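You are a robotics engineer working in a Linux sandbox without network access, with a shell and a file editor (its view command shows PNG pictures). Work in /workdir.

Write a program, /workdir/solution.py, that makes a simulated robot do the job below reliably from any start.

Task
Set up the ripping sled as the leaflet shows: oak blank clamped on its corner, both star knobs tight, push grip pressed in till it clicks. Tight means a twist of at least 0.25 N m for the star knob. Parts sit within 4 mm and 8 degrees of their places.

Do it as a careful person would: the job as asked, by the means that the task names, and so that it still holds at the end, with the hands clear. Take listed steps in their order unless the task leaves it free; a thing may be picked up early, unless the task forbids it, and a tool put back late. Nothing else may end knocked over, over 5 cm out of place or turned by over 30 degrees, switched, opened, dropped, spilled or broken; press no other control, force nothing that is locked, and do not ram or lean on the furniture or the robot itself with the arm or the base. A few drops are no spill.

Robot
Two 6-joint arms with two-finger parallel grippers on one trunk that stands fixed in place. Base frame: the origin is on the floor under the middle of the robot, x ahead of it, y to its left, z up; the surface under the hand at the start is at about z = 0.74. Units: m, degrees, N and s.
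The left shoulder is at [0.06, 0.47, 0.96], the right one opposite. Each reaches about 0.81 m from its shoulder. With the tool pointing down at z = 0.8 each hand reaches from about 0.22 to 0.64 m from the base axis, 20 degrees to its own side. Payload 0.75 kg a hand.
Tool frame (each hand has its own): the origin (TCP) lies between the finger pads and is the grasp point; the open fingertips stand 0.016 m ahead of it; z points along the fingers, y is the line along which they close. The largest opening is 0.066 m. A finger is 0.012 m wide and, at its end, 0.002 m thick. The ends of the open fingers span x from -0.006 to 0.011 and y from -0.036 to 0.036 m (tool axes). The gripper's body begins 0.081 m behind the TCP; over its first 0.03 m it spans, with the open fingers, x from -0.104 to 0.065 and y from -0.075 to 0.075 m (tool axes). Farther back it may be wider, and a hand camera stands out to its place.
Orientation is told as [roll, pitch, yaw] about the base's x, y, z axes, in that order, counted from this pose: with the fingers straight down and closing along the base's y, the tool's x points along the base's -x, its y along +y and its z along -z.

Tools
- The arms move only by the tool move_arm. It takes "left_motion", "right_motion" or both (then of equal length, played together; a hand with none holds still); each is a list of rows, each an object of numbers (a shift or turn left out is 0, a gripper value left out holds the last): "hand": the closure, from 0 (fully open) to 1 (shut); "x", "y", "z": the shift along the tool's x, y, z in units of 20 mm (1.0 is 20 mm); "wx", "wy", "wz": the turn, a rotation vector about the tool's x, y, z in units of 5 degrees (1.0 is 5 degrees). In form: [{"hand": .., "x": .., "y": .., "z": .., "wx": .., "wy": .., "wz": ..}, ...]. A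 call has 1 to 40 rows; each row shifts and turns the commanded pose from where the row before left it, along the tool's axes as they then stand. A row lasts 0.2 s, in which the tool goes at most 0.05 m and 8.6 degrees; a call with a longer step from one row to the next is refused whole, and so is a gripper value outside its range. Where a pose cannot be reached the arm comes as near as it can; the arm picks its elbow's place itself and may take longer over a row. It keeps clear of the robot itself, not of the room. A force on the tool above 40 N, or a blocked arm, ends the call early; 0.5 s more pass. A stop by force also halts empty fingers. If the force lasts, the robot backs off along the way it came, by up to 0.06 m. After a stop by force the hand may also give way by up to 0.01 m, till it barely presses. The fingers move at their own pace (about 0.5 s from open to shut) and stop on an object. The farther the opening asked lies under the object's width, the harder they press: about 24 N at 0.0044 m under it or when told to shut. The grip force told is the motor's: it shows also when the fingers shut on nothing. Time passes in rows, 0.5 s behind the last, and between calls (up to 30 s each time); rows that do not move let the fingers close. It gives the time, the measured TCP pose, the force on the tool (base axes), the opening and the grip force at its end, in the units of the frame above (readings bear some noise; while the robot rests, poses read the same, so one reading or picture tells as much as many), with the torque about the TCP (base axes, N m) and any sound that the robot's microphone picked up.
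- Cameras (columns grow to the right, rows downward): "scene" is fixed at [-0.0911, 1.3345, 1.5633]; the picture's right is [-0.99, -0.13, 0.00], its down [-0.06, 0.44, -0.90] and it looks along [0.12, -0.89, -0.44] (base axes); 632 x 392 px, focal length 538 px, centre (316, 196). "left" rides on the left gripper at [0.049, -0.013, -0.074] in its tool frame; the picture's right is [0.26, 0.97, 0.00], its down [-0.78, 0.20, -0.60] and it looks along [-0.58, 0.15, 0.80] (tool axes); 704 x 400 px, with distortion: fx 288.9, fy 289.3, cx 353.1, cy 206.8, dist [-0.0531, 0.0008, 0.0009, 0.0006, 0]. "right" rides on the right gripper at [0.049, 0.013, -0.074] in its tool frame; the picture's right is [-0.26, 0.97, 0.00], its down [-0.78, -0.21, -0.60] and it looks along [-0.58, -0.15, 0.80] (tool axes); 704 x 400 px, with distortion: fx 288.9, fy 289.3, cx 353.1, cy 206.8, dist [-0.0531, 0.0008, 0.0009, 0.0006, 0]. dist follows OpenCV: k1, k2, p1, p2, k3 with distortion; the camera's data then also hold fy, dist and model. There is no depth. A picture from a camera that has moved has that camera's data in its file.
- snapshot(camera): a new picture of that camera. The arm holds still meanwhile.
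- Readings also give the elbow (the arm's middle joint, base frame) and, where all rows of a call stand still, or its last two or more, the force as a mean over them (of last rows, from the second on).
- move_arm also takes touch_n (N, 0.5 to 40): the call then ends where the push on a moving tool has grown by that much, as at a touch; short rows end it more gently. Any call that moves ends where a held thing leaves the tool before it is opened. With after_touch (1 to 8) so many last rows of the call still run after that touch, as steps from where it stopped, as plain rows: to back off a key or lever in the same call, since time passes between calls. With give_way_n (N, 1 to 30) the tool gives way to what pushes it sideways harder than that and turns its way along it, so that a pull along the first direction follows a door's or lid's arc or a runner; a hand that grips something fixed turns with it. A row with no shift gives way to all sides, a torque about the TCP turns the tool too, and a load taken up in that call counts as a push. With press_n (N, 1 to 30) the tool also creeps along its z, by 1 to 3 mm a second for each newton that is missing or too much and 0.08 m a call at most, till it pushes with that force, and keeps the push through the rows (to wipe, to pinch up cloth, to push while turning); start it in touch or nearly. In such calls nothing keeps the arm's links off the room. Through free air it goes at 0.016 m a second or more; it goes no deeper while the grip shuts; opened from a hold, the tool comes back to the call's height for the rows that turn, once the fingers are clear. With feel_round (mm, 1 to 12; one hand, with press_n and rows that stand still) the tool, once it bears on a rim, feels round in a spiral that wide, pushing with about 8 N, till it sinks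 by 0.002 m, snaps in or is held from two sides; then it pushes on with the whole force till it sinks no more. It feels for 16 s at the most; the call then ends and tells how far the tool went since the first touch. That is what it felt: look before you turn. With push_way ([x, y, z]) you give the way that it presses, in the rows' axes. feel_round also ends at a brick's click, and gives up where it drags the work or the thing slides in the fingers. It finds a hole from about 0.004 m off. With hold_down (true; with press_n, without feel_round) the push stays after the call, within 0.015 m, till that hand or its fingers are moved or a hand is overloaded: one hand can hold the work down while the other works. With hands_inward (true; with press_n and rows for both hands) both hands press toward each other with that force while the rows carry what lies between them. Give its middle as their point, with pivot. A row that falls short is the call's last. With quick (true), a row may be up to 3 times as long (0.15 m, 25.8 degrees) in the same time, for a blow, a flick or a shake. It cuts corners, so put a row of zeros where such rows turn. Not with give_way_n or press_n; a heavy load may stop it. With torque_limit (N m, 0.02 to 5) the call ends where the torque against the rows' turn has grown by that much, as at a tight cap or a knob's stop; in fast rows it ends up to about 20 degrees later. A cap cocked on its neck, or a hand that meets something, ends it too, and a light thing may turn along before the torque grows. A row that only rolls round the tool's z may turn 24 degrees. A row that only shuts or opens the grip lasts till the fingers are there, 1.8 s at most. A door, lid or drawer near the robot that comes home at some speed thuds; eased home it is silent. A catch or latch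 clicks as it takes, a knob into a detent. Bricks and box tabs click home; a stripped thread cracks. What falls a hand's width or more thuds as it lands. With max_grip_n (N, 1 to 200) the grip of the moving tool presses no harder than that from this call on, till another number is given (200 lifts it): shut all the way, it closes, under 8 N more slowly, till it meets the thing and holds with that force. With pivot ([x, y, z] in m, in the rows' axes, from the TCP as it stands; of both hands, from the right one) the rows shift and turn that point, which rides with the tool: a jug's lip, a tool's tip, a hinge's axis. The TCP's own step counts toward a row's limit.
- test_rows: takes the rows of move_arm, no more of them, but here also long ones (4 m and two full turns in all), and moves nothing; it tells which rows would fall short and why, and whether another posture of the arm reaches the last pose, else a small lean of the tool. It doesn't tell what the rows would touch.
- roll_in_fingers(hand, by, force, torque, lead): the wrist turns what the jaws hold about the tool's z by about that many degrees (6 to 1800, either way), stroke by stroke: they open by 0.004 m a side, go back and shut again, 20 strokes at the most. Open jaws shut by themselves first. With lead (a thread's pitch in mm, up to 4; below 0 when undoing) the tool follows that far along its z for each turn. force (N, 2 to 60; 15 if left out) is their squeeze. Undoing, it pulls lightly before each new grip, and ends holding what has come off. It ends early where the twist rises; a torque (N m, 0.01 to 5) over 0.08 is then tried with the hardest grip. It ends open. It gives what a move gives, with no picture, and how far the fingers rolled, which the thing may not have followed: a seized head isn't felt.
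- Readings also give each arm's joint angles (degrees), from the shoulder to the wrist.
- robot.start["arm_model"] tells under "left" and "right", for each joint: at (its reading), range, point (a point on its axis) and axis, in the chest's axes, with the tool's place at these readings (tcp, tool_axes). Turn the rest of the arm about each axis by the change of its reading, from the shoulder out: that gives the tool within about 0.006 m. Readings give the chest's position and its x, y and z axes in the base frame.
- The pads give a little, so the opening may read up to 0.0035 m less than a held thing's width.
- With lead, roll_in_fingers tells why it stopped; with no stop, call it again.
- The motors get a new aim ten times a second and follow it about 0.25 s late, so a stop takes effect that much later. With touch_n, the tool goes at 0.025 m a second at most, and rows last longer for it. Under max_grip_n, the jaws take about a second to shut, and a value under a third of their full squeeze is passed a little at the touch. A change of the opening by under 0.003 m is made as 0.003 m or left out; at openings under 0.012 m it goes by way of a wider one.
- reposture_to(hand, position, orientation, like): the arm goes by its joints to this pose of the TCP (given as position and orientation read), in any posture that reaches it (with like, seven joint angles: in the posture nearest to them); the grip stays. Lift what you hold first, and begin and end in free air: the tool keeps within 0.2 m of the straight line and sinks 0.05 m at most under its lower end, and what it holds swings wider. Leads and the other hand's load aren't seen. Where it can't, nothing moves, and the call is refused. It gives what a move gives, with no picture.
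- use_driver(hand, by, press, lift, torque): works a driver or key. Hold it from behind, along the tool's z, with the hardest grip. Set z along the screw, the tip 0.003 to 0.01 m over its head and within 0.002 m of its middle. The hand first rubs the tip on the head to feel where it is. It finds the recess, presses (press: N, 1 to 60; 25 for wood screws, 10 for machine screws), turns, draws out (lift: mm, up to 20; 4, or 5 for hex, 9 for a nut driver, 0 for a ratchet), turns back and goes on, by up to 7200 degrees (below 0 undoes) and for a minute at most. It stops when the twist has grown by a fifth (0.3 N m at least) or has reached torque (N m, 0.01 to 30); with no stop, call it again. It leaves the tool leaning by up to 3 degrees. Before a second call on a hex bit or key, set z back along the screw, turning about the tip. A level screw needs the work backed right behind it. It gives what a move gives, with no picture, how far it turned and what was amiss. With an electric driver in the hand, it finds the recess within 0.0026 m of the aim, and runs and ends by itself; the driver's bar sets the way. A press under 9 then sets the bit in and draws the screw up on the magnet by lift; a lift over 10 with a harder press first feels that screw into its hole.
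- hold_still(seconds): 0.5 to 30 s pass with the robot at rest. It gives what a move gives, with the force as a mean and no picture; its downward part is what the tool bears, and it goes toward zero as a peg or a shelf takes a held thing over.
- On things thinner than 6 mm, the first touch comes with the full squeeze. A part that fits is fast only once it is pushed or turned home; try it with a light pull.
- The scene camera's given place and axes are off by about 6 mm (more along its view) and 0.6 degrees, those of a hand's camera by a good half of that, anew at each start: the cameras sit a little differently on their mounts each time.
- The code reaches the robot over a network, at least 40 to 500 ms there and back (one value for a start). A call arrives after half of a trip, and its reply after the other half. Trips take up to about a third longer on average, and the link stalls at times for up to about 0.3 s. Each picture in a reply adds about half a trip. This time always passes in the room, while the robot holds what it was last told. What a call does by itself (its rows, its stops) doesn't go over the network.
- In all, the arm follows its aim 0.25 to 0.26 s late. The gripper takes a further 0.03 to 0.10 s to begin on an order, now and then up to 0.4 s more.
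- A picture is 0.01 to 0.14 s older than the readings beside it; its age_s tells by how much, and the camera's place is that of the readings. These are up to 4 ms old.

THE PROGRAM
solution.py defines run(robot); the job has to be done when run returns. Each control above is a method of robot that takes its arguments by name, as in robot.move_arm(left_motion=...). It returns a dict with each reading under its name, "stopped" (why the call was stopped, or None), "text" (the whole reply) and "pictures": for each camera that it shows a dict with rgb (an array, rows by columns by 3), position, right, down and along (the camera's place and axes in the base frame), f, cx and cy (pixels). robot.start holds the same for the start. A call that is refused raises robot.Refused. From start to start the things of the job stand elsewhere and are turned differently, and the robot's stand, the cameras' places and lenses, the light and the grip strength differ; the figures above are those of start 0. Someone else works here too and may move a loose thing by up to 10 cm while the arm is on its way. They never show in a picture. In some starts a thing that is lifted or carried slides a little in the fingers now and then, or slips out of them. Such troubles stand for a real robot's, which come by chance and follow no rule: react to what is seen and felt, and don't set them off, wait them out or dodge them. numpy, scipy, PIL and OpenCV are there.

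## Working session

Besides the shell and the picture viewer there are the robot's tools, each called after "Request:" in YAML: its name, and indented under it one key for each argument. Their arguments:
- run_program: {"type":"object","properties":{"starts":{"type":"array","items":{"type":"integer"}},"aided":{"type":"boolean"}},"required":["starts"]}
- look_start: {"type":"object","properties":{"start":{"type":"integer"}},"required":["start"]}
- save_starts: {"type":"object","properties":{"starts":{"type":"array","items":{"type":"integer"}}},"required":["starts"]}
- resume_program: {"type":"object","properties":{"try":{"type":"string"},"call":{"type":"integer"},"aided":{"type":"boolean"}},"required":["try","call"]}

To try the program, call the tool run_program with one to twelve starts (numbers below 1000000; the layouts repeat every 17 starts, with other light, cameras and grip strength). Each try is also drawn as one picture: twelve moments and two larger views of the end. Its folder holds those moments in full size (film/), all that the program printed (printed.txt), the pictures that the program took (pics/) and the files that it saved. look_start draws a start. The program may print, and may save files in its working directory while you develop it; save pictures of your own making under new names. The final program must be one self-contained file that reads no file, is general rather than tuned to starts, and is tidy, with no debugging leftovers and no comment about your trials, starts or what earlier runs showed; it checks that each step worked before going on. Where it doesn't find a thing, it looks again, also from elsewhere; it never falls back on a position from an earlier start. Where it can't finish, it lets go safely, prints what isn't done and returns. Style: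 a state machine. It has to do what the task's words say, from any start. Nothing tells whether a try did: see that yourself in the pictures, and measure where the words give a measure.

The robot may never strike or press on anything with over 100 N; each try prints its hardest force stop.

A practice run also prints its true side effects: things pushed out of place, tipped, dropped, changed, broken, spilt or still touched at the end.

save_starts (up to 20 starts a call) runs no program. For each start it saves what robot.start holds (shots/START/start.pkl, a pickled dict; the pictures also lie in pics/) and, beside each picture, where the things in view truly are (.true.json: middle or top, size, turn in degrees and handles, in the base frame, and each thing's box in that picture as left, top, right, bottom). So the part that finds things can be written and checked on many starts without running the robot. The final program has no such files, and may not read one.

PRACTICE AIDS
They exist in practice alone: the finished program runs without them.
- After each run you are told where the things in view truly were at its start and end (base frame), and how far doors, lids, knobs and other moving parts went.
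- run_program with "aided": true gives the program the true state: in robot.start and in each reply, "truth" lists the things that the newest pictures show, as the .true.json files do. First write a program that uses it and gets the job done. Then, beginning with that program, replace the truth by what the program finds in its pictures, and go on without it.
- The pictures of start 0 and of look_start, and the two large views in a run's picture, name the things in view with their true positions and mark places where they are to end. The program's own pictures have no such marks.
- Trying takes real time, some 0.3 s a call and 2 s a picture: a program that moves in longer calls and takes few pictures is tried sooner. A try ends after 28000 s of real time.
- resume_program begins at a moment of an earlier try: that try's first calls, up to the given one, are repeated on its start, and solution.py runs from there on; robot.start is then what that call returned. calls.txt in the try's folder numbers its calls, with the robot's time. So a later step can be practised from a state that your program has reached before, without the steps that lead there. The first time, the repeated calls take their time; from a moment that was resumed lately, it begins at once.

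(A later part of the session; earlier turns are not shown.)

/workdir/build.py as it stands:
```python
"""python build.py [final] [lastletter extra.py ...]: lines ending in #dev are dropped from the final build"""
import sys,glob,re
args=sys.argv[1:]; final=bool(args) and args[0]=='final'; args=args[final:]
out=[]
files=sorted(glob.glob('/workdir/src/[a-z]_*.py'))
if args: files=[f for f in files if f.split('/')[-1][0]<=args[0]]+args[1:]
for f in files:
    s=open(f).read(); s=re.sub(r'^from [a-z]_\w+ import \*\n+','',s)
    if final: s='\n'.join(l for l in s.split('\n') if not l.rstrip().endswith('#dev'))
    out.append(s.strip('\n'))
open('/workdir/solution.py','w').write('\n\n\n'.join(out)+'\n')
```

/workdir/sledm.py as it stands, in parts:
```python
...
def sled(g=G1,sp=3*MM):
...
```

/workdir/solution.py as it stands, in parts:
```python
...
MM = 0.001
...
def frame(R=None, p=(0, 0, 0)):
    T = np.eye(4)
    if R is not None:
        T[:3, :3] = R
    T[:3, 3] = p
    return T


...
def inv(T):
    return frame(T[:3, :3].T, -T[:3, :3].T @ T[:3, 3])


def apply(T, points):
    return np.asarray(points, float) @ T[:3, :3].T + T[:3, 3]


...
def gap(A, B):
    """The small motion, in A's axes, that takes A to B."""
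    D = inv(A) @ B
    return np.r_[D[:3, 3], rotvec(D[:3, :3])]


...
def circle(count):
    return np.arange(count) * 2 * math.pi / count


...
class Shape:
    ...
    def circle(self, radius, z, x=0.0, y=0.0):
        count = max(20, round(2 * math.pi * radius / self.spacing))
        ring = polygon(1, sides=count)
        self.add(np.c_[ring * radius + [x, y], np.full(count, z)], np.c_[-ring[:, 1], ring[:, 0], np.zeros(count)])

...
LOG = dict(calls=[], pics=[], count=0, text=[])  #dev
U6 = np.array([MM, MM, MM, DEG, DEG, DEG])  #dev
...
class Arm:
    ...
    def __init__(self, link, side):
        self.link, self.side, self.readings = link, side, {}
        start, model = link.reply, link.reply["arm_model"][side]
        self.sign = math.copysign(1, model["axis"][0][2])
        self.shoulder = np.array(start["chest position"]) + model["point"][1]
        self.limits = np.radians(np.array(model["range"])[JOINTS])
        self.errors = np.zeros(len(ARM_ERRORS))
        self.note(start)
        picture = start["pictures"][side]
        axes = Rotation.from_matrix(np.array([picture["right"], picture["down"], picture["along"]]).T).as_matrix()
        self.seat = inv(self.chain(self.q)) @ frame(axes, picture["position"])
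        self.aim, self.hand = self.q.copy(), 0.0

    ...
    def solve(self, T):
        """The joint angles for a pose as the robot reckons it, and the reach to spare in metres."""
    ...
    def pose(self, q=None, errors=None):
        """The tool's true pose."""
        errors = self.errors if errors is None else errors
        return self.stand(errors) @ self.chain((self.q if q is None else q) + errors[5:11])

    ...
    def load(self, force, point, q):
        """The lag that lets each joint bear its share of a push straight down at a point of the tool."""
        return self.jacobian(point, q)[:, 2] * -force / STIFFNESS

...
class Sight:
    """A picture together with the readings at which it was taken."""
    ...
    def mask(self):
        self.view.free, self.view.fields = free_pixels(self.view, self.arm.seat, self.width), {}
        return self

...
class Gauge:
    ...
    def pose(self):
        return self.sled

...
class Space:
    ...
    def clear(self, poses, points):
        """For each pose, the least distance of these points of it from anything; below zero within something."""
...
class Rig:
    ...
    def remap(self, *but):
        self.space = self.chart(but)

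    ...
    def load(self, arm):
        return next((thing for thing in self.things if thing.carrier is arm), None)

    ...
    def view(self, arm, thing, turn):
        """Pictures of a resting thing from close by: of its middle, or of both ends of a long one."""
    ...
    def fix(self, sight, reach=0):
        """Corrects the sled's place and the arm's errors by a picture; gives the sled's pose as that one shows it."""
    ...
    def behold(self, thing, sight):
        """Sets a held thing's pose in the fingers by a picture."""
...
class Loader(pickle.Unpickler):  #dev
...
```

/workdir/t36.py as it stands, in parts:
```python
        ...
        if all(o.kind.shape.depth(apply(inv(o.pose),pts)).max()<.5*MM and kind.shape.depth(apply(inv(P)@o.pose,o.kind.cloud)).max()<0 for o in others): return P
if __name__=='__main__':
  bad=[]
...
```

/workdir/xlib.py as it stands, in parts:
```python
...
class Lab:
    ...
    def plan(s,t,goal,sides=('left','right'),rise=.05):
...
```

```bash
cd /workdir && grep -n "washer" runs/050_start192/log.txt | cut -c1-200; sed -n 1,232p src/j_rig.py
```

```text
39:[60] found washer rail 0.66 0.63 [ 344.  -362.8  745.5] lying 0
40:[60]    next washer rail 0.37 0.35 [596.6 559.5 747.6]
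57:[60] found washer 0.75 0.71 [ 316.8 -362.5  754.1] lying 0
58:[60] found washer 0.71 0.68 [ 364.  -361.1  755.4] lying 0
394:[508] PLAN washer [ 316.8 -362.5  754.1] right tilt 1 > 0 pad [0. 0. 1.] cost 0.27 to [ 498.3 -150.9  828.8]
397:[511]    locate washer 0.71 0.61 104 [ 1.2  0.4 -0.1  0.   0.  -0. ]
399:[514]    locate washer 0.72 0.67 208 [-0.2 -0.2 -0.1 -0.   0.  -0. ]
403:[520]    behold washer 0.74 75 [ 0.5  0.7 -0.1 -1.2 -2.9 -0.1] [0.74, 0.74, 0.64, 0.66]
406:[522]    behold washer 0.73 74 [ 0.   0.1 -0.2 -0.3  0.4 -0. ] [0.73, 0.73, 0.71, 0.74]
411:[531]    behold washer 0.73 64 [-0.1 -0.2 -0.3 -0.5  2.9 -0. ] [0.73, 0.73, 0.68, 0.66]
416:[537]    SEATED? washer 0.95 94 [-0.6 -0.3 -0.   0.   0.  -0. ] free 0.96 [-0.6 -0.3 -0.2  0.4  0.5 -0. ]
418:[537] DONE washer
420:[537] PLAN washer [ 364.  -361.1  755.4] right tilt 17 > 18 pad [0. 0. 1.] cost 1.33 to [500.4 -11.7 828.9]
423:[540]    locate washer 0.95 0.83 104 [ 1.6  0.2  0.   0.  -0.   0. ]
425:[543]    locate washer 0.68 0.59 208 [-0.6  0.   0.3  0.   0.  -0. ]
429:[549]    behold washer 0.88 74 [-0.4  0.5 -0.3  0.  -0.1 -0. ] [0.88, 0.8, 0.74, 0.83]
432:[551]    behold washer 0.86 74 [-0.   0.   0.1 -0.4  0.1 -0.1] [0.86, 0.86, 0.78, 0.82]
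438:[564]    behold washer 0.92 66 [-0.   0.1  0.  -0.2 -0.  -0.1] [0.92, 0.92, 0.88, 0.89]
443:[570]    SEATED? washer 0.95 95 [-0.7  0.2 -0.   0.   0.  -0. ] free 0.95 [-0.6  0.1 -0.3 -0.2  0.1  0. ]
445:[570] DONE washer
from i_plan import *


# ---------------------------------------------------------------- the robot at the table

TABLE = 0.74
LOOK = unit([0, -0.42, 1])
# Views for the left arm: the spot from a middle, the camera's distance, and the tool's swing, tilt and roll.
SLED_VIEWS = [(0, 0, 0.3, 0, 0, 0), (0, 0, 0.24, 30, 15, -60), (0, 0, 0.24, -30, 15, 60), (0, 0, 0.22, 0, 35, 0),
              (0, 0, 0.27, 0, 10, 100)]
TABLE_VIEWS = [(-0.18, 0.04, 0.32, 0, 0, -45), (-0.22, 0.2, 0.32, 0, -20, -20), (-0.17, 0.33, 0.32, 0, -10, 10),
               (0, 0.3, 0.32, 0, 0, 60), (0.02, 0.36, 0.32, 0, 25, 0), (0.18, 0.36, 0.32, 0, 15, 0),
               (0.18, 0.2, 0.32, 30, 15, -30), (0.17, 0, 0.32, 0, 20, -30)]
CLOSE_VIEWS = [(0, 0, 0.18, 0, 15, -60), (0, 0, 0.18, 0, 15, 50)]
NEAR_VIEWS = [(0, 0, 0.3, 0, 0, -70), (0, 0, 0.27, 0, 10, 0), (0, 0, 0.3, 0, 0, 70)]


class Lost(Trouble):
    """A thing that isn't where it was thought to be."""

    def __init__(self, thing):
        super().__init__(f"the {thing.kind.name} isn't where it was")
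        self.thing = thing


def upright(turn):
    """The tool's turn with its tilt taken out."""
    axis = np.cross(turn[:, 2], -UP)
    return rot(unit(axis) * math.atan2(norm(axis), -turn[2, 2])) @ turn


class Rig:
    """Both arms and what they know of the table: how they get about, and how they look at things."""

    def __init__(self, robot):
        self.link = Link(robot)
        self.arms = self.link.arms
        self.table, self.gauge, self.sled, self.things, self.missing = TABLE, None, None, [], []
        self.clutter = np.full(Space.X.shape, 0.18, np.float32)
        self.bare = np.zeros(Space.X.shape, bool)
        self.remap()

    # ------------------------------------------------------------ getting about

    def chart(self, but=(), extra=()):
        standing = [thing for thing in self.things if thing.carrier not in self.arms and thing not in but]
        return Space(self.table, self.clutter, self.bare, bodies(standing) + list(extra))

    def remap(self, *but):
        self.space = self.chart(but)

    def other(self, arm):
        return self.arms[1 - self.arms.index(arm)]

    def load(self, arm):
        return next((thing for thing in self.things if thing.carrier is arm), None)

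    def hull(self, arm, widths):
        """Points all over the gripper and what it holds; the fingers are at these openings if it holds nothing."""
        load = self.load(arm)
        fingers = [finger for width in ([arm.width] if load else widths) for finger in on_fingers(FINGER_SKIN, width)]
        return np.vstack([BODY_SKIN, *fingers] + ([apply(load.local, load.kind.cloud[::5])] if load else []))

    def rise(self, arm, points):
        """Lifts the hand straight up, as far as the arm can, till these points of it are clear of all around."""
        poses = np.array([shift(z=z) @ arm.pose() for z in np.arange(7) * 10 * MM])
        q, spare = arm.joints(poses)
        within = np.logical_and.accumulate((spare > 3 * MM) & (arm.room(q) > 6 * DEG))
        steps = np.where(within, np.minimum(self.space.clear(poses, points), 9 * MM), -np.inf).argmax()
        if steps:
            say("   rise", steps, self.space.clear(poses, points) / MM)  #dev
            arm.glide(poses[steps])

    def travel(self, arm, goal, width=None):
        """Goes to these joint readings, over all that stands in the way."""
        points, ways = self.hull(arm, [arm.width] if width is None else np.linspace(arm.width, width, 4)), []
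        self.rise(arm, points)
        if width is not None:
            arm.hand = 1 - width / OPEN
        for lifts in sorted(itertools.product((0, 4, 8, 14, 22), repeat=2), key=sum):
            corners = [arm.q] + [q - [0, lift * DEG, 0, 0, 0, 0] for q, lift in zip((arm.q, goal), lifts) if lift] + [goal]
            poses = arm.pose(np.vstack([np.linspace(a, b, 3 + int(np.abs(a - b).max() / 0.04))
                                        for a, b in zip(corners, corners[1:])]))
            height = (poses[:, 2, :3] @ points.T).min(1) + poses[:, 2, 3] - self.table
            clear = np.minimum(self.space.clear(poses, points), height - 0.06)
            along = np.r_[0, np.cumsum(np.linalg.norm(np.diff(poses[:, :3] @ [0.08, 0, 0, 1], axis=0), axis=1))]
            need = np.minimum(np.minimum(clear[0] + 0.3 * along, clear[-1] + 0.3 * (along[-1] - along)), 0.03)
            ways.append(((clear - need).min() - sum(lifts) * 0.05 * MM, corners))
            if (clear - need).min() > -3 * MM:
                break
        if max(way[0] for way in ways) < -6 * MM: say("   tight travel", max(way[0] for way in ways) / MM)  #dev
        arm.move(*max(ways, key=lambda way: way[0])[1][1:])

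    def park(self, arm):
        goal = arm.joints(frame(rot_z(-0.3 * arm.sign) @ DOWN, arm.shoulder + [0.27, 0.02 * arm.sign, 0.09]))[0]
        if np.abs(goal - arm.q).max() > 0.12:
            self.travel(arm, goal)

    def use(self, arm):
        """Readies one arm for work, and gets the other out of its way."""
        self.remap()
        self.park(self.other(arm))
        arm.sync()

    def vantage(self, arm, point, distance, turn):
        """Joint readings at which the camera looks at a point from about so far, the tool turned about like this."""
        options = np.array(list(itertools.product(range(-40, 41, 10), range(-30, 51, 10), (1, 1.2, 1.45, 1.75))))
        outward = rot_z(heading(point - arm.shoulder))
        poses = np.tile(np.eye(4), (len(options), 1, 1))
        poses[:, :3, :3] = outward @ spin(1, -options[:, 1] * DEG) @ outward.T @ spin(2, options[:, 0] * DEG) @ turn
        ahead = arm.seat[:3, 3] + distance * options[:, 2:] * (arm.seat[:3, :3] @ LOOK)
        poses[:, :3, 3] = point - (poses[:, :3, :3] @ ahead[..., None])[..., 0]
        q, spare = arm.joints(poses)
        fine = (spare > 0.01) & (arm.room(q) > 8 * DEG) & (self.space.clear(poses, self.hull(arm, [OPEN])) > 0.018)
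        cost = (((options - [0, 0, 1]) / [20, 10, 0.12]) ** 2).sum(1)
        return q[fine][cost[fine].argmin()] if fine.any() else None

    # ------------------------------------------------------------ looking

    def look(self, arm):
        picture = self.link.call("snapshot", camera=arm.side)["pictures"][arm.side]
        LOG["pics"].append(dict(n=LOG["count"], side=arm.side, q=arm.q, w=arm.width, cam=arm.camera(), seat=arm.seat, tool=arm.pose(), truth=self.link.reply.get("truth"), tag="", items=[], things=[(t.kind.name, t.pose) for t in self.things], jpg=cv2.imencode(".jpg", np.asarray(picture["rgb"])[..., ::-1], [cv2.IMWRITE_JPEG_QUALITY, 96, cv2.IMWRITE_JPEG_SAMPLING_FACTOR, cv2.IMWRITE_JPEG_SAMPLING_FACTOR_444])[1], meta={k: v for k, v in picture.items() if k != "rgb"}))  #dev
        return Sight(arm, picture).mask()

    def tour(self, arm, middle, views, spin_by=0):
        """Takes these views round a point, as far as the arm can."""
        sights, side = [], -arm.sign
        for x, y, distance, swing, tilt, roll in views:
            point = middle + [x, side * y, 0]
            turn = rot_z(heading(point - arm.shoulder) + side * swing * DEG) @ rot_y(-tilt * DEG) @ DOWN
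            q = self.vantage(arm, point, distance, turn @ rot_z(side * (roll + spin_by) * DEG))
            if q is not None:
                self.travel(arm, q, None if self.load(arm) else OPEN)
                sights.append(self.look(arm))
        return sights

    def view(self, arm, thing, turn):
        """Pictures of a resting thing from close by: of its middle, or of both ends of a long one."""
        sights, half = [], thing.kind.cloud[:, 1].max() * thing.pose[:3, 1] * 0.8
        for point in [thing.middle + half, thing.middle - half] if thing.kind is BLANK else [thing.middle]:
            q = self.vantage(arm, point, 0.165, upright(turn))
            if q is not None:
                self.travel(arm, q, OPEN)
                sights.insert(0, self.look(arm))
        sights = sights or self.tour(arm, thing.middle, NEAR_VIEWS[1:2])
        if not sights:
            raise Trouble(f"there is no way to look at the {thing.kind.name}")
        return sights

    def assembly(self):
        """The sled and the parts that sit snugly in it, as one shape."""
        shape = Shape()
        shape.join(SLED.shape, np.eye(4), 1)
        for thing in self.things:
            if thing.snug:
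                shape.join(thing.kind.shape, thing.local, 3)
        return shape

    def lock(self, sight, reach):
        """The sled's match in a picture, within so many millimetres of its place; None if it isn't plain to see."""
        cov, shape, pose = 4 * self.gauge.doubt(sight), self.assembly(), self.sled.pose
        others = bodies([thing for thing in self.things if not thing.snug], self.sled)
        others.append((GRIPPER, self.other(sight.arm).pose()))
        match = fit([(sight.view, sight.camera, others)], shape, pose, cov, (5, 3, 2, 1.2, 0.8, 0.8))
        if reach and match.count > 20 and (match.score < 0.64 or cov[3, 3] > DEG ** 2):
            wide = roam(sight, shape, pose, cov + spread(5, 5, 0, 0, 0, 3), others, reach)
            say("   roamed", match.score, "->", wide.score, wide.count, gap(pose, wide.pose) / U6)  #dev
            match = wide if wide.merit > max(match.merit + 0.04, 0.56) and wide.count > 80 else match
        say("   sled", match.score, match.count, gap(pose, match.pose) / U6)  #dev
        return match if match.merit > 0.54 else None

    def fix(self, sight, reach=0):
        """Corrects the sled's place and the arm's errors by a picture; gives the sled's pose as that one shows it."""
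        self.gauge.loosen(0.5 * MM, 0.2 * DEG)
        match = self.lock(sight, reach)
        if match is None:
            return None
        shown("fix", (SLED, match.pose))  #dev
        moved = gap(self.sled.pose, match.pose)
        if norm(moved[:2]) > 3 * MM or abs(moved[5]) > DEG:
            self.gauge.loosen(norm(moved[:2]), abs(moved[5]))
        seen = inv(sight.camera) @ match.pose
        self.gauge.learn([(sight.arm, sight.q, seen, match.info)])
        return sight.camera @ seen

    def regain(self, arm):
        """Finds the sled again from farther off."""
        for view in NEAR_VIEWS:
            for sight in self.tour(arm, self.sled.pose[:3, 3], [view]):
                if self.fix(sight, 42) is not None:
                    return self.remap()
                match = find_sled(sight, self.assembly(), self.table, spread(20, 20, 1, 0.3, 0.3, 8))
                if match.score > 0.58 and match.count > 150:
                    self.gauge.move(match.pose)
                    self.fix(sight)
                    return self.remap()
        raise Trouble("the sled isn't to be seen")

    def refit(self, thing, sights):
        """A resting thing's match in pictures from close by, the newest first."""
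        kind, others, widths = thing.kind, bodies(self.things, thing), (6, 4, 2, 1.2, 0.8)
        square = squared(kind, thing.pose, self.table)
        prior = thing.pose if square is None else square
        shifts = np.array([shift(x, y) for x in np.arange(-9, 10, 3) * MM for y in np.arange(-9, 10, 3) * MM])
        scores = scan(sights[0].view, kind.shape, inv(sights[0].camera) @ prior, inv(prior) @ shifts @ prior, 9)
        starts, match = [prior] + peaks(scores, shifts @ prior, 2, 4 * MM), NO_MATCH
        if square is not None:
            match = best(lay_over(kind, start, resting(kind, start, 3, 4, 0.5, 0.2), sights, others, widths) for start in starts)
        if kind is WASHER and 0 < match.score < 0.6 and len(sights) > 1:
            match = best([match, lay_over(kind, match.pose, resting(kind, square, 3, 4, 0.5, 0.2), sights[:1], others, widths)])
        if kind.leans or match.score < 0.66:
            askew = best(lay_over(kind, start, resting(kind, start, 3, 4, 3, 6), sights, others, widths)
                         for start in starts + [thing.pose])
            sunk = apply(askew.pose, kind.cloud)[:, 2].min() < self.table - 1.2 * MM
            say("   askew", match.score, askew.score, gap(prior, askew.pose) / U6)  #dev
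            match = askew if askew.merit > match.merit + (0.1 if sunk else 0.04) else match
        say("   locate", kind.name, match.score, match.sureness, match.count, gap(prior, match.pose) / U6)  #dev
        return match

    def locate(self, thing, sights):
        """Sets a resting thing's pose by pictures from close by, the newest first."""
        match = self.refit(thing, sights)
        shown("locate", (thing.kind, match.pose))  #dev
        newest = lay_over(thing.kind, match.pose, spread(1, 1, 1, 1, 1, 1), sights[:1], bodies(self.things, thing), (1.2, 0.8))
        mistaken = any(is_same(thing.kind, match.pose, other) for other in self.things if other is not thing)
        # The outlines of turned wood are faint, so its colour counts as well.
        least = 0.31 if thing.kind in (POST, GRIP) and tinted(thing.kind, match.pose, sights[:1]) > 0.6 else 0.38
        if match.sureness < least or newest.count > 30 and newest.score < least - 0.08 or mistaken:
            raise Lost(thing)
        sunk = self.table - apply(match.pose, thing.kind.cloud)[:, 2].min() if thing.kind is WASHER else 0
        thing.place(shift(z=max(sunk - 0.2 * MM, 0)) @ match.pose, thing.carrier)
```

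```bash
cd /workdir && python build.py >/dev/null && cp solution.py dev_mod.py && cat > t92.py <<'EOF'
import sys, json, glob, types
import dev_mod as S
from dev_mod import *
log=pickle.load(open('runs/050_start192/log.pkl','rb'))
start=pickle.load(open('shots/192/start.pkl','rb'))
LOG.update(robot=types.SimpleNamespace(start=start),reply=start,clutter=log['clutter'],bare=log['bare'])
k=min(n for n,(st,_) in log['keeps'].items() if n>511 and st=='carry')
job=Loader(io.BytesIO(log['keeps'][k][1])).load(); rig=job.rig; rig.remap(); arm=rig.arms[1]; thing=job.plan.thing
def sight_of(n,width):
    f=glob.glob(f'runs/048_start192/pics/{n:03d}_*.png')[0]; c=json.load(open(f[:-4]+'.json'))
    c['rgb']=cv2.imread(f)[...,::-1].copy()
    cam=frame(Rotation.from_matrix(np.array([c['right'],c['down'],c['along']]).T).as_matrix(),c['position'])
    arm.q=arm.solve(cam@inv(arm.seat))[0]; arm.width=width
    return Sight(arm,c).mask()
LOG['pics'].append(dict(tag='',items=[]))
if __name__=='__main__':
    w=[p['w'] for p in log['pics'] if p['n']==520][0]
    first=thing.local.copy(); ims=[]
    for n in map(int,sys.argv[1].split(',')):
        s=sight_of(n,w); LOG['count']=n; LOG['text'].clear()
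        rig.behold(thing,s); sled=rig.fix(s,21)
        goal=(rig.sled.pose if sled is None else sled)@job.plan.seat.pose
        print(n,'tool tilt',round(math.degrees(math.acos(-arm.pose()[2,2]))),'in hand',gap(first,thing.local)/U6,'off',(thing.middle-apply(goal,thing.kind.middle))/MM,'tilt',round(math.degrees(math.acos(min(1,abs(thing.pose[2,2]))))), 'sled', sled is not None)
        for l in LOG['text']: print('      ',l[:150])
        im=np.uint8(255*(cv2.imread(glob.glob(f'runs/048_start192/pics/{n:03d}_*.png')[0])/255.)**0.7)
        K=4; big=cv2.resize(im,None,fx=K,fy=K,interpolation=cv2.INTER_CUBIC)
        def ring(T,r,z,col):
            P=apply(inv(s.camera)@T,np.array([[r*math.cos(a),r*math.sin(a),z] for a in circle(40)]))
            for u,v in s.view.project(P): cv2.circle(big,(int((u+.5)*K),int((v+.5)*K)),1,col,-1)
        ring(thing.pose,12*MM,2*MM,(0,255,0)); ring(thing.pose,4.5*MM,2*MM,(0,255,0)); ring(goal,4*MM,10*MM,(255,0,0)); ring(goal,4*MM,0,(255,255,0))
        c=big[110*K:240*K,300*K:400*K].copy(); cv2.putText(c,str(n),(5,18),0,.6,(0,0,255),2); ims.append(c)
    cols=4
    while len(ims)%cols: ims.append(np.zeros_like(ims[0]))
    cv2.imwrite('v/a.png',np.vstack([np.hstack(ims[i:i+cols]) for i in range(0,len(ims),cols)]))
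EOF
grep -n "def project" -A10 src/c_view.py; grep -n "def washer_shape" -A6 src/e_parts.py; ./py t92.py 619,621,629,635,637,639,641,673
```

```text
82:def washer_shape():
83-    shape = Shape(1.0 * MM)
84-    shape.circle(*mm(12.1, 2))
85-    shape.circle(*mm(4.5, 2))
86-    shape.solid(prism_planes(polygon(11.8 * MM), 0, 1.8 * MM))
87-    return shape
88-
619 tool tilt 0 in hand [ 0.1  0.6 -0.6 -0.8 -0.5  0.1] off [ 1.4 -1.8 63.6] tilt 1 sled True
       [619]    behold washer 0.84 75 [ 0.2  0.6  0.6  0.5 -0.9 -0.1] [0.84, 0.73, 0.7, 0.75]
       [619]    roamed 0.39 -> 0.61 278 [ 5.1  7.  -0.5  0.   0.3 -0.9]
       [619]    sled 0.61 278 [ 5.1  7.  -0.5  0.   0.3 -0.9]Traceback (most recent call last):
  File "/workdir/t92.py", line 30, in <module>
    ring(thing.pose,12*MM,2*MM,(0,255,0)); ring(thing.pose,4.5*MM,2*MM,(0,255,0)); ring(goal,4*MM,10*MM,(255,0,0)); ring(goal,4*MM,0,(255,255,0))
    ~~~~^^^^^^^^^^^^^^^^^^^^^^^^^^^^^^^^^
  File "/workdir/t92.py", line 29, in ring
    for u,v in s.view.project(P): cv2.circle(big,(int((u+.5)*K),int((v+.5)*K)),1,col,-1)
               ^^^^^^^^^^^^^^
AttributeError: 'View' object has no attribute 'project'
```

```bash
cd /workdir && cat src/c_view.py
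```

```text
from b_shape import *


# ---------------------------------------------------------------- pictures

class View:
    """One picture of a hand camera, with its lens and the pixels that the fingers leave free."""

    BINS = 8

    def __init__(self, picture):
        self.focal = np.array([picture["f"], picture.get("fy", picture["f"])], float)
        self.centre = np.array([picture["cx"], picture["cy"]], float)
        self.dist = np.array(picture.get("dist", np.zeros(5)), float)
        self.rgb = np.asarray(picture["rgb"], np.uint8)
        self.free = np.ones(self.rgb.shape[:2], np.uint8)
        self.fields, self.colours = {}, None

    @functools.lru_cache(8)
    def image(self):
        return cv2.GaussianBlur(self.rgb.astype(np.float32), (0, 0), 0.6)

    def pixels(self, points):
        z = np.maximum(points[..., 2], 1e-4)
        x, y = points[..., 0] / z, points[..., 1] / z
        r2 = np.minimum(x * x + y * y, 4.0)
        k1, k2, p1, p2, k3 = self.dist
        gain = 1 + r2 * (k1 + r2 * (k2 + r2 * k3))
        bent = [x * gain + 2 * p1 * x * y + p2 * (r2 + 2 * x * x), y * gain + p1 * (r2 + 2 * y * y) + 2 * p2 * x * y]
        return np.stack(bent, -1) * self.focal + self.centre

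    def cell(self, pixels):
        """Rows and columns of the pixels, and whether they lie in the free part of the picture."""
        height, width = self.free.shape
        col, row = np.rint(np.clip(pixels[..., 0], 0, width - 1)), np.rint(np.clip(pixels[..., 1], 0, height - 1))
        col, row = col.astype(int), row.astype(int)
        return row, col, (col > 1) & (col < width - 2) & (row > 1) & (row < height - 2) & (self.free[row, col] > 0)

    def shows(self, pixels):
        return self.cell(pixels)[2]

    def edges(self):
        """How clear an edge each pixel lies on, and the direction of its normal."""
        smooth = cv2.GaussianBlur(self.image(), (0, 0), 0.8)
        level = 0.03 * smooth.mean(2) + 2
        gx, gy = cv2.Sobel(smooth, -1, 1, 0, scale=1 / 8), cv2.Sobel(smooth, -1, 0, 1, scale=1 / 8)
        xx, xy, yy = (gx * gx).mean(2), (gx * gy).mean(2), (gy * gy).mean(2)
        power = (xx + yy) / level ** 2
        return power / (power + 1) * cv2.erode(self.free, np.ones((3, 3), np.uint8)), 0.5 * np.arctan2(2 * xy, xx - yy)

    def field(self, blur):
        """For each direction of the normal, how near every other pixel lies to a clear edge."""
        if blur not in self.fields:
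            clear, angle = self.edges()
            disc = cv2.getStructuringElement(cv2.MORPH_ELLIPSE, (2 * (blur // 2) + 1,) * 2)
            layers = (np.float32(clear * np.cos(angle - k * math.pi / self.BINS) ** 12) for k in range(self.BINS))
            self.fields[blur] = np.uint8([255 * cv2.GaussianBlur(cv2.dilate(layer, disc), (0, 0), blur / 3)[::2, ::2]
                                          for layer in layers])
        return self.fields[blur]

    def colour(self):
        """Log red and log blue against green, less the grey table's, and log brightness less that around."""
        if self.colours is None:
            logs = np.log(cv2.GaussianBlur(self.image(), (0, 0), 1.0) + 8)
            tint, level = logs[..., ::2] - logs[..., 1:2], logs.mean(2)
            grey = tint[(self.free > 0) & (level > 4.2) & (np.abs(tint[..., 0]) < 0.16)
                        & (tint[..., 1] - tint[..., 0] > -0.2)]
            white = np.median(grey, axis=0) if len(grey) > 2000 else 0.02
            around = cv2.medianBlur(np.uint8(np.where(self.free > 0, level, 4.8) * 40), 91) / 40
            self.colours = np.dstack([tint - white, level - around]).astype(np.float16)
        return self.colours.astype(np.float32)


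def scan(view, shape, pose, motions, blur, most=160):
    """Scores the shape at pose @ motion for many small motions at once."""
    points, tangents = shape.outlines(inv(pose)[:3, 3])
    every = max(1, len(points) // most)
    points, tangents = points[::every], tangents[::every]
    poses = pose @ np.asarray(motions)
    turn = poses[:, :3, :3].transpose(0, 2, 1)
    seen = points @ turn + poses[:, None, :3, 3]
    at = view.pixels(seen)
    along = view.pixels(seen + 1e-4 * tangents @ turn) - at
    bins = np.rint(np.arctan2(along[..., 0], -along[..., 1]) * view.BINS / math.pi).astype(int) % view.BINS
    row, col, shown = view.cell(at)
    shown &= seen[..., 2] > 0.02
    return (view.field(blur)[bins, row // 2, col // 2] * shown).sum(1) / (255 * (shown.sum(1) + 0.1 * len(points) + 1e-9))


def peaks(scores, motions, count, apart):
    """The best motions that differ from each other by more than so many metres."""
    marks = np.asarray(motions)[:, :3] @ np.array([[0.03, 0, 0, 1], [0, 0.03, 0, 1]]).T
    scores, best = np.array(scores), []
    while len(best) < count and scores.max() > 0:
        k = int(scores.argmax())
        best.append(motions[k])
        scores[np.abs(marks - marks[k]).max((1, 2)) < apart] = 0
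    return best


def probe(view, shape, pose, reach, others):
    """Looks across the shape's outlines for edges: their offsets, their clearness, and how a motion shifts them."""
    points, tangents = shape.outlines(inv(pose)[:3, 3])
    seen = apply(pose, points)
    at = view.pixels(seen)
    ok = view.shows(at) & (seen[:, 2] > 0.02)
    for other, other_pose in others:
        back = inv(other_pose)
        ok[ok] = ~other.hides(apply(back, seen[ok]), back[:3, 3])
    if not ok.any():
        return np.zeros((0, 6)), np.zeros((0, 1)), np.zeros((0, 1))
    points, tangents, seen, at = points[ok], tangents[ok], seen[ok], at[ok]
    along = unit(view.pixels(seen + 1e-4 * tangents @ pose[:3, :3].T) - at)
    across = np.c_[along[:, 1], -along[:, 0]]
    rate = np.stack([((view.pixels(seen + 1e-5 * pose[:3, k]) - at) * across).sum(1) / 1e-5 for k in range(3)], 1)
    step = 0.5 if reach < 5 else 1.0
    offsets = np.arange(-reach - 1.0, reach + 1.01, step)
    line = at[:, None] + offsets[None, :, None] * across[:, None]
    profile = sum(cv2.remap(view.image(), (line + side * along[:, None]).astype(np.float32), None, cv2.INTER_CUBIC,
                            borderMode=cv2.BORDER_REPLICATE) for side in (-1, 0, 1)) / 3
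    slope = np.linalg.norm(profile[:, 2:] - profile[:, :-2], axis=2) / (2 * step * math.sqrt(3))
    slope *= view.shows(line[:, 1:-1])
    before, here, after = slope[:, :-2], slope[:, 1:-1], slope[:, 2:]
    peak = (here > before) & (here >= after) & (before > 0) & (after > 0)
    found = offsets[2:-2] + peak * step * 0.5 * (before - after) / np.minimum(before - 2 * here + after, -1e-6)
    power = (peak * here / (0.03 * profile[:, 2:-2].mean(2) + 2)) ** 2
    return np.c_[rate, np.cross(points, rate)], found, power / (1 + power)


class Match:
    """A shape laid over the edges of one picture or more: its pose, what they tell of it, and how well it fits."""

    def __init__(self, pose, info, score, count, weakest=0.0):
        self.pose, self.info, self.score, self.count = pose, info, score, count
        self.weakest, self.bonus = weakest, 0.0

    @property
    def merit(self):
        return self.score * self.count / (self.count + 15)

    @property
    def sureness(self):
        """The merit, with as much weight on the direction in which the edges fit worst as on all the others."""
        return (self.score + self.weakest) / 2 * self.count / (self.count + 15) + self.bonus

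    @property
    def evidence(self):
        """How many more of its points lie on edges than would by chance."""
        return self.count * (self.score - 0.35)


def fit(sights, shape, prior, cov, widths=(4, 2, 1.2, 0.8), start=None):
    """Fits the shape's pose to sights, each a view, its camera's pose and the (shape, pose) pairs in the way."""
    pose = prior if start is None else start
    stiffness = np.linalg.inv(cov)
    for width in widths:
        probes = []
        for view, camera, others in sights:
            back = inv(camera)
            probes.append(probe(view, shape, back @ pose, max(3, round(2.5 * width)),
                                [(other, back @ where) for other, where in others]))
        probes = [p for p in probes if len(p[0])]
        if not probes:
            return Match(prior, np.zeros((6, 6)), 0.0, 0)
        rate, found, clear = (np.vstack(part) for part in zip(*probes))
        step, pull = np.zeros(6), stiffness @ gap(pose, prior)
        for _ in range(5):
            weights = clear * np.exp(-0.5 * ((found - (rate @ step)[:, None]) / width) ** 2)
            total = weights.sum(1)
            trust = total / (total + 0.3) / (3 * width ** 2)
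            info = rate.T @ (rate * trust[:, None])
            step = np.linalg.solve(info + stiffness, rate.T @ (trust * (weights * found).sum(1) / (total + 1e-9)) + pull)
        pose = pose @ nudge(step)
    fits, across = weights.max(1), unit(rate[:, :3])
    shares = np.linalg.solve(across.T @ across + 3 * np.eye(3), across.T @ (across * fits[:, None]) + 3 * fits.mean() * np.eye(3))
    return Match(pose, info, float(fits.mean()), len(rate), float(np.linalg.eigvals(shares).real.min()))
```

```bash
cd /workdir && sed -i 's/s.view.project(P)/s.view.pixels(P)/' t92.py && ./py t92.py 619,621,629,635,637,639,641,673,678,680,682,684
```

```text
619 tool tilt 0 in hand [ 0.1  0.6 -0.6 -0.8 -0.5  0.1] off [ 1.4 -1.8 63.6] tilt 1 sled True
       [619]    behold washer 0.84 75 [ 0.2  0.6  0.6  0.5 -0.9 -0.1] [0.84, 0.73, 0.7, 0.75]
       [619]    roamed 0.39 -> 0.61 278 [ 5.1  7.  -0.5  0.   0.3 -0.9]
       [619]    sled 0.61 278 [ 5.1  7.  -0.5  0.   0.3 -0.9]
621 tool tilt 3 in hand [ 0.4  0.5 -1.1 -1.  -0.9  0.1] off [-2.7 -0.1 12.7] tilt 1 sled True
       [621]    behold washer 0.77 75 [-0.3  0.   0.5 -0.  -0.5  0. ] [0.77, 0.77, 0.77, 0.72]
       [621]    roamed 0.62 -> 0.62 131 [ 0.5  0.5 -0.7 -0.   0.1 -0.1]
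       [621]    sled 0.62 131 [ 0.5  0.4 -0.7 -0.   0.1 -0. ]
629 tool tilt 2 in hand [ 0.1  0.8  1.5  7.7 12.   0. ] off [ 2.7 -0.3  8.6] tilt 15 sled False
       [629]    SLID washer 0.82 74 [-0.1  0.1 -2.7 -1.1 15.6  0.1] [0.63, 0.82, 0.65, 0.71]
       [629]    roamed 0.58 -> 0.58 132 [0.2 0.2 0.  0.  0.2 0.1]
       [629]    sled 0.58 130 [0.2 0.3 0.1 0.  0.2 0.1]
635 tool tilt 13 in hand [-0.3  1.1  1.3  5.7  8.7  0.1] off [ 1.7 -0.3 63.5] tilt 3 sled True
       [635]    behold washer 0.66 74 [ 0.4  0.1  0.2  0.1 -3.8 -0. ] [0.66, 0.73, 0.66, 0.64]
       [635]    sled 0.68 199 [-0.2 -0.3  0.5  0.   0.2  0.1]
637 tool tilt 52 in hand [ 0.   0.8  1.4  7.4 11.2  0. ] off [-5.  -2.6 10.2] tilt 39 sled False
       [637]    behold washer 0.65 74 [-0.4 -0.1 -0.1 -0.3  3.1  0.1] [0.65, 0.47, 0.61, 0.43]
       [637]    roamed 0.39 -> 0.48 139 [ 3.2  3.7 -0.1 -0.1  0.5  0.5]
       [637]    sled 0.39 162 [ 0.5 -0.9  0.5  0.  -0.1  0.6]
639 tool tilt 46 in hand [ 0.   0.8  1.4  7.7 11.3  0. ] off [-2.9 -0.7  9.8] tilt 33 sled False
       [639]    behold washer 0.73 74 [ 0.   0.  -0.  -0.2  0.2  0. ] [0.73, 0.73, 0.69, 0.63]
       [639]    roamed 0.43 -> 0.46 165 [-0.2 -1.9  1.2  0.1  0.2  0.7]
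       [639]    sled 0.43 166 [ 0.6 -0.4  0.6  0.   0.1  0.6]
641 tool tilt 42 in hand [ 0.   0.8  1.5  7.7 11.2  0. ] off [-1.2  0.5  8.7] tilt 29 sled False
       [641]    behold washer 0.85 74 [ 0.   0.  -0.  -0.1 -0.1  0. ] [0.85, 0.85, 0.8, 0.78]
       [641]    roamed 0.50 -> 0.49 205 [-0.3 -1.   0.7  0.1  0.2  0.6]
       [641]    sled 0.50 204 [-0.4 -1.   0.8  0.1  0.3  0.6]
673 tool tilt 36 in hand [ 0.   0.8  1.5  7.8 11.2  0. ] off [-18.3  -5.9   9.1] tilt 23 sled False
       [673]    behold washer 0.93 74 [ 0.  0.  0. -0.  0.  0.] [0.93, 0.93, 0.88, 0.84]
       [673]    roamed 0.50 -> 0.52 187 [ 1.8  2.9 -0.8 -0.   0.4  0.2]
       [673]    sled 0.50 183 [-0.4 -0.6  0.8  0.   0.5  0.4]
678 tool tilt 36 in hand [ 0.   0.8  1.5  7.9 11.3  0. ] off [-20.7  -6.1  31.8] tilt 23 sled False
       [678]    behold washer 0.85 74 [ 0.  -0.  -0.  -0.1  0.1  0. ] [0.85, 0.85, 0.65, 0.78]
       [678]    roamed 0.53 -> 0.53 218 [-0.4 -0.6  1.3  0.   0.4  0.5]
       [678]    sled 0.53 218 [-0.4 -0.6  1.3  0.   0.4  0.5]
680 tool tilt 10 in hand [ 0.1  0.7  1.2  8.1 12.3  0. ] off [-49.9  60.5 131.4] tilt 15 sled True
       [680]    behold washer 0.84 74 [-0.2 -0.   0.3  0.3  1.  -0.1] [0.84, 0.84, 0.76, 0.76]
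       [680]    sled 0.68 312 [ 1.5 -1.2 -0.2  0.   0.1  0. ]
682 tool tilt 35 in hand [ 0.2  0.7  1.3  7.6 11.5  0. ] off [-18.7  -6.8  28.6] tilt 22 sled False
       [682]    behold washer 0.92 74 [-0.  0. -0. -0. -1.  0.] [0.92, 0.92, 0.87, 0.84]
       [682]    roamed 0.51 -> 0.52 203 [-2.   0.8  1.1  0.1  0.3  0.3]
       [682]    sled 0.51 204 [-1.9  0.7  1.1  0.1  0.3  0.4]
684 tool tilt 37 in hand [ 0.2  0.7  1.3  7.7 11.3  0. ] off [-10.4  -2.9   8.8] tilt 24 sled False
       [684]    behold washer 0.93 74 [ 0.   0.  -0.  -0.1 -0.1  0. ] [0.93, 0.93, 0.83, 0.89]
       [684]    roamed 0.47 -> 0.50 187 [-1.7  1.3  0.2 -0.  -0.   0.2]
       [684]    sled 0.47 186 [-1.4  1.2  0.9  0.1  0.5  0.5]
```

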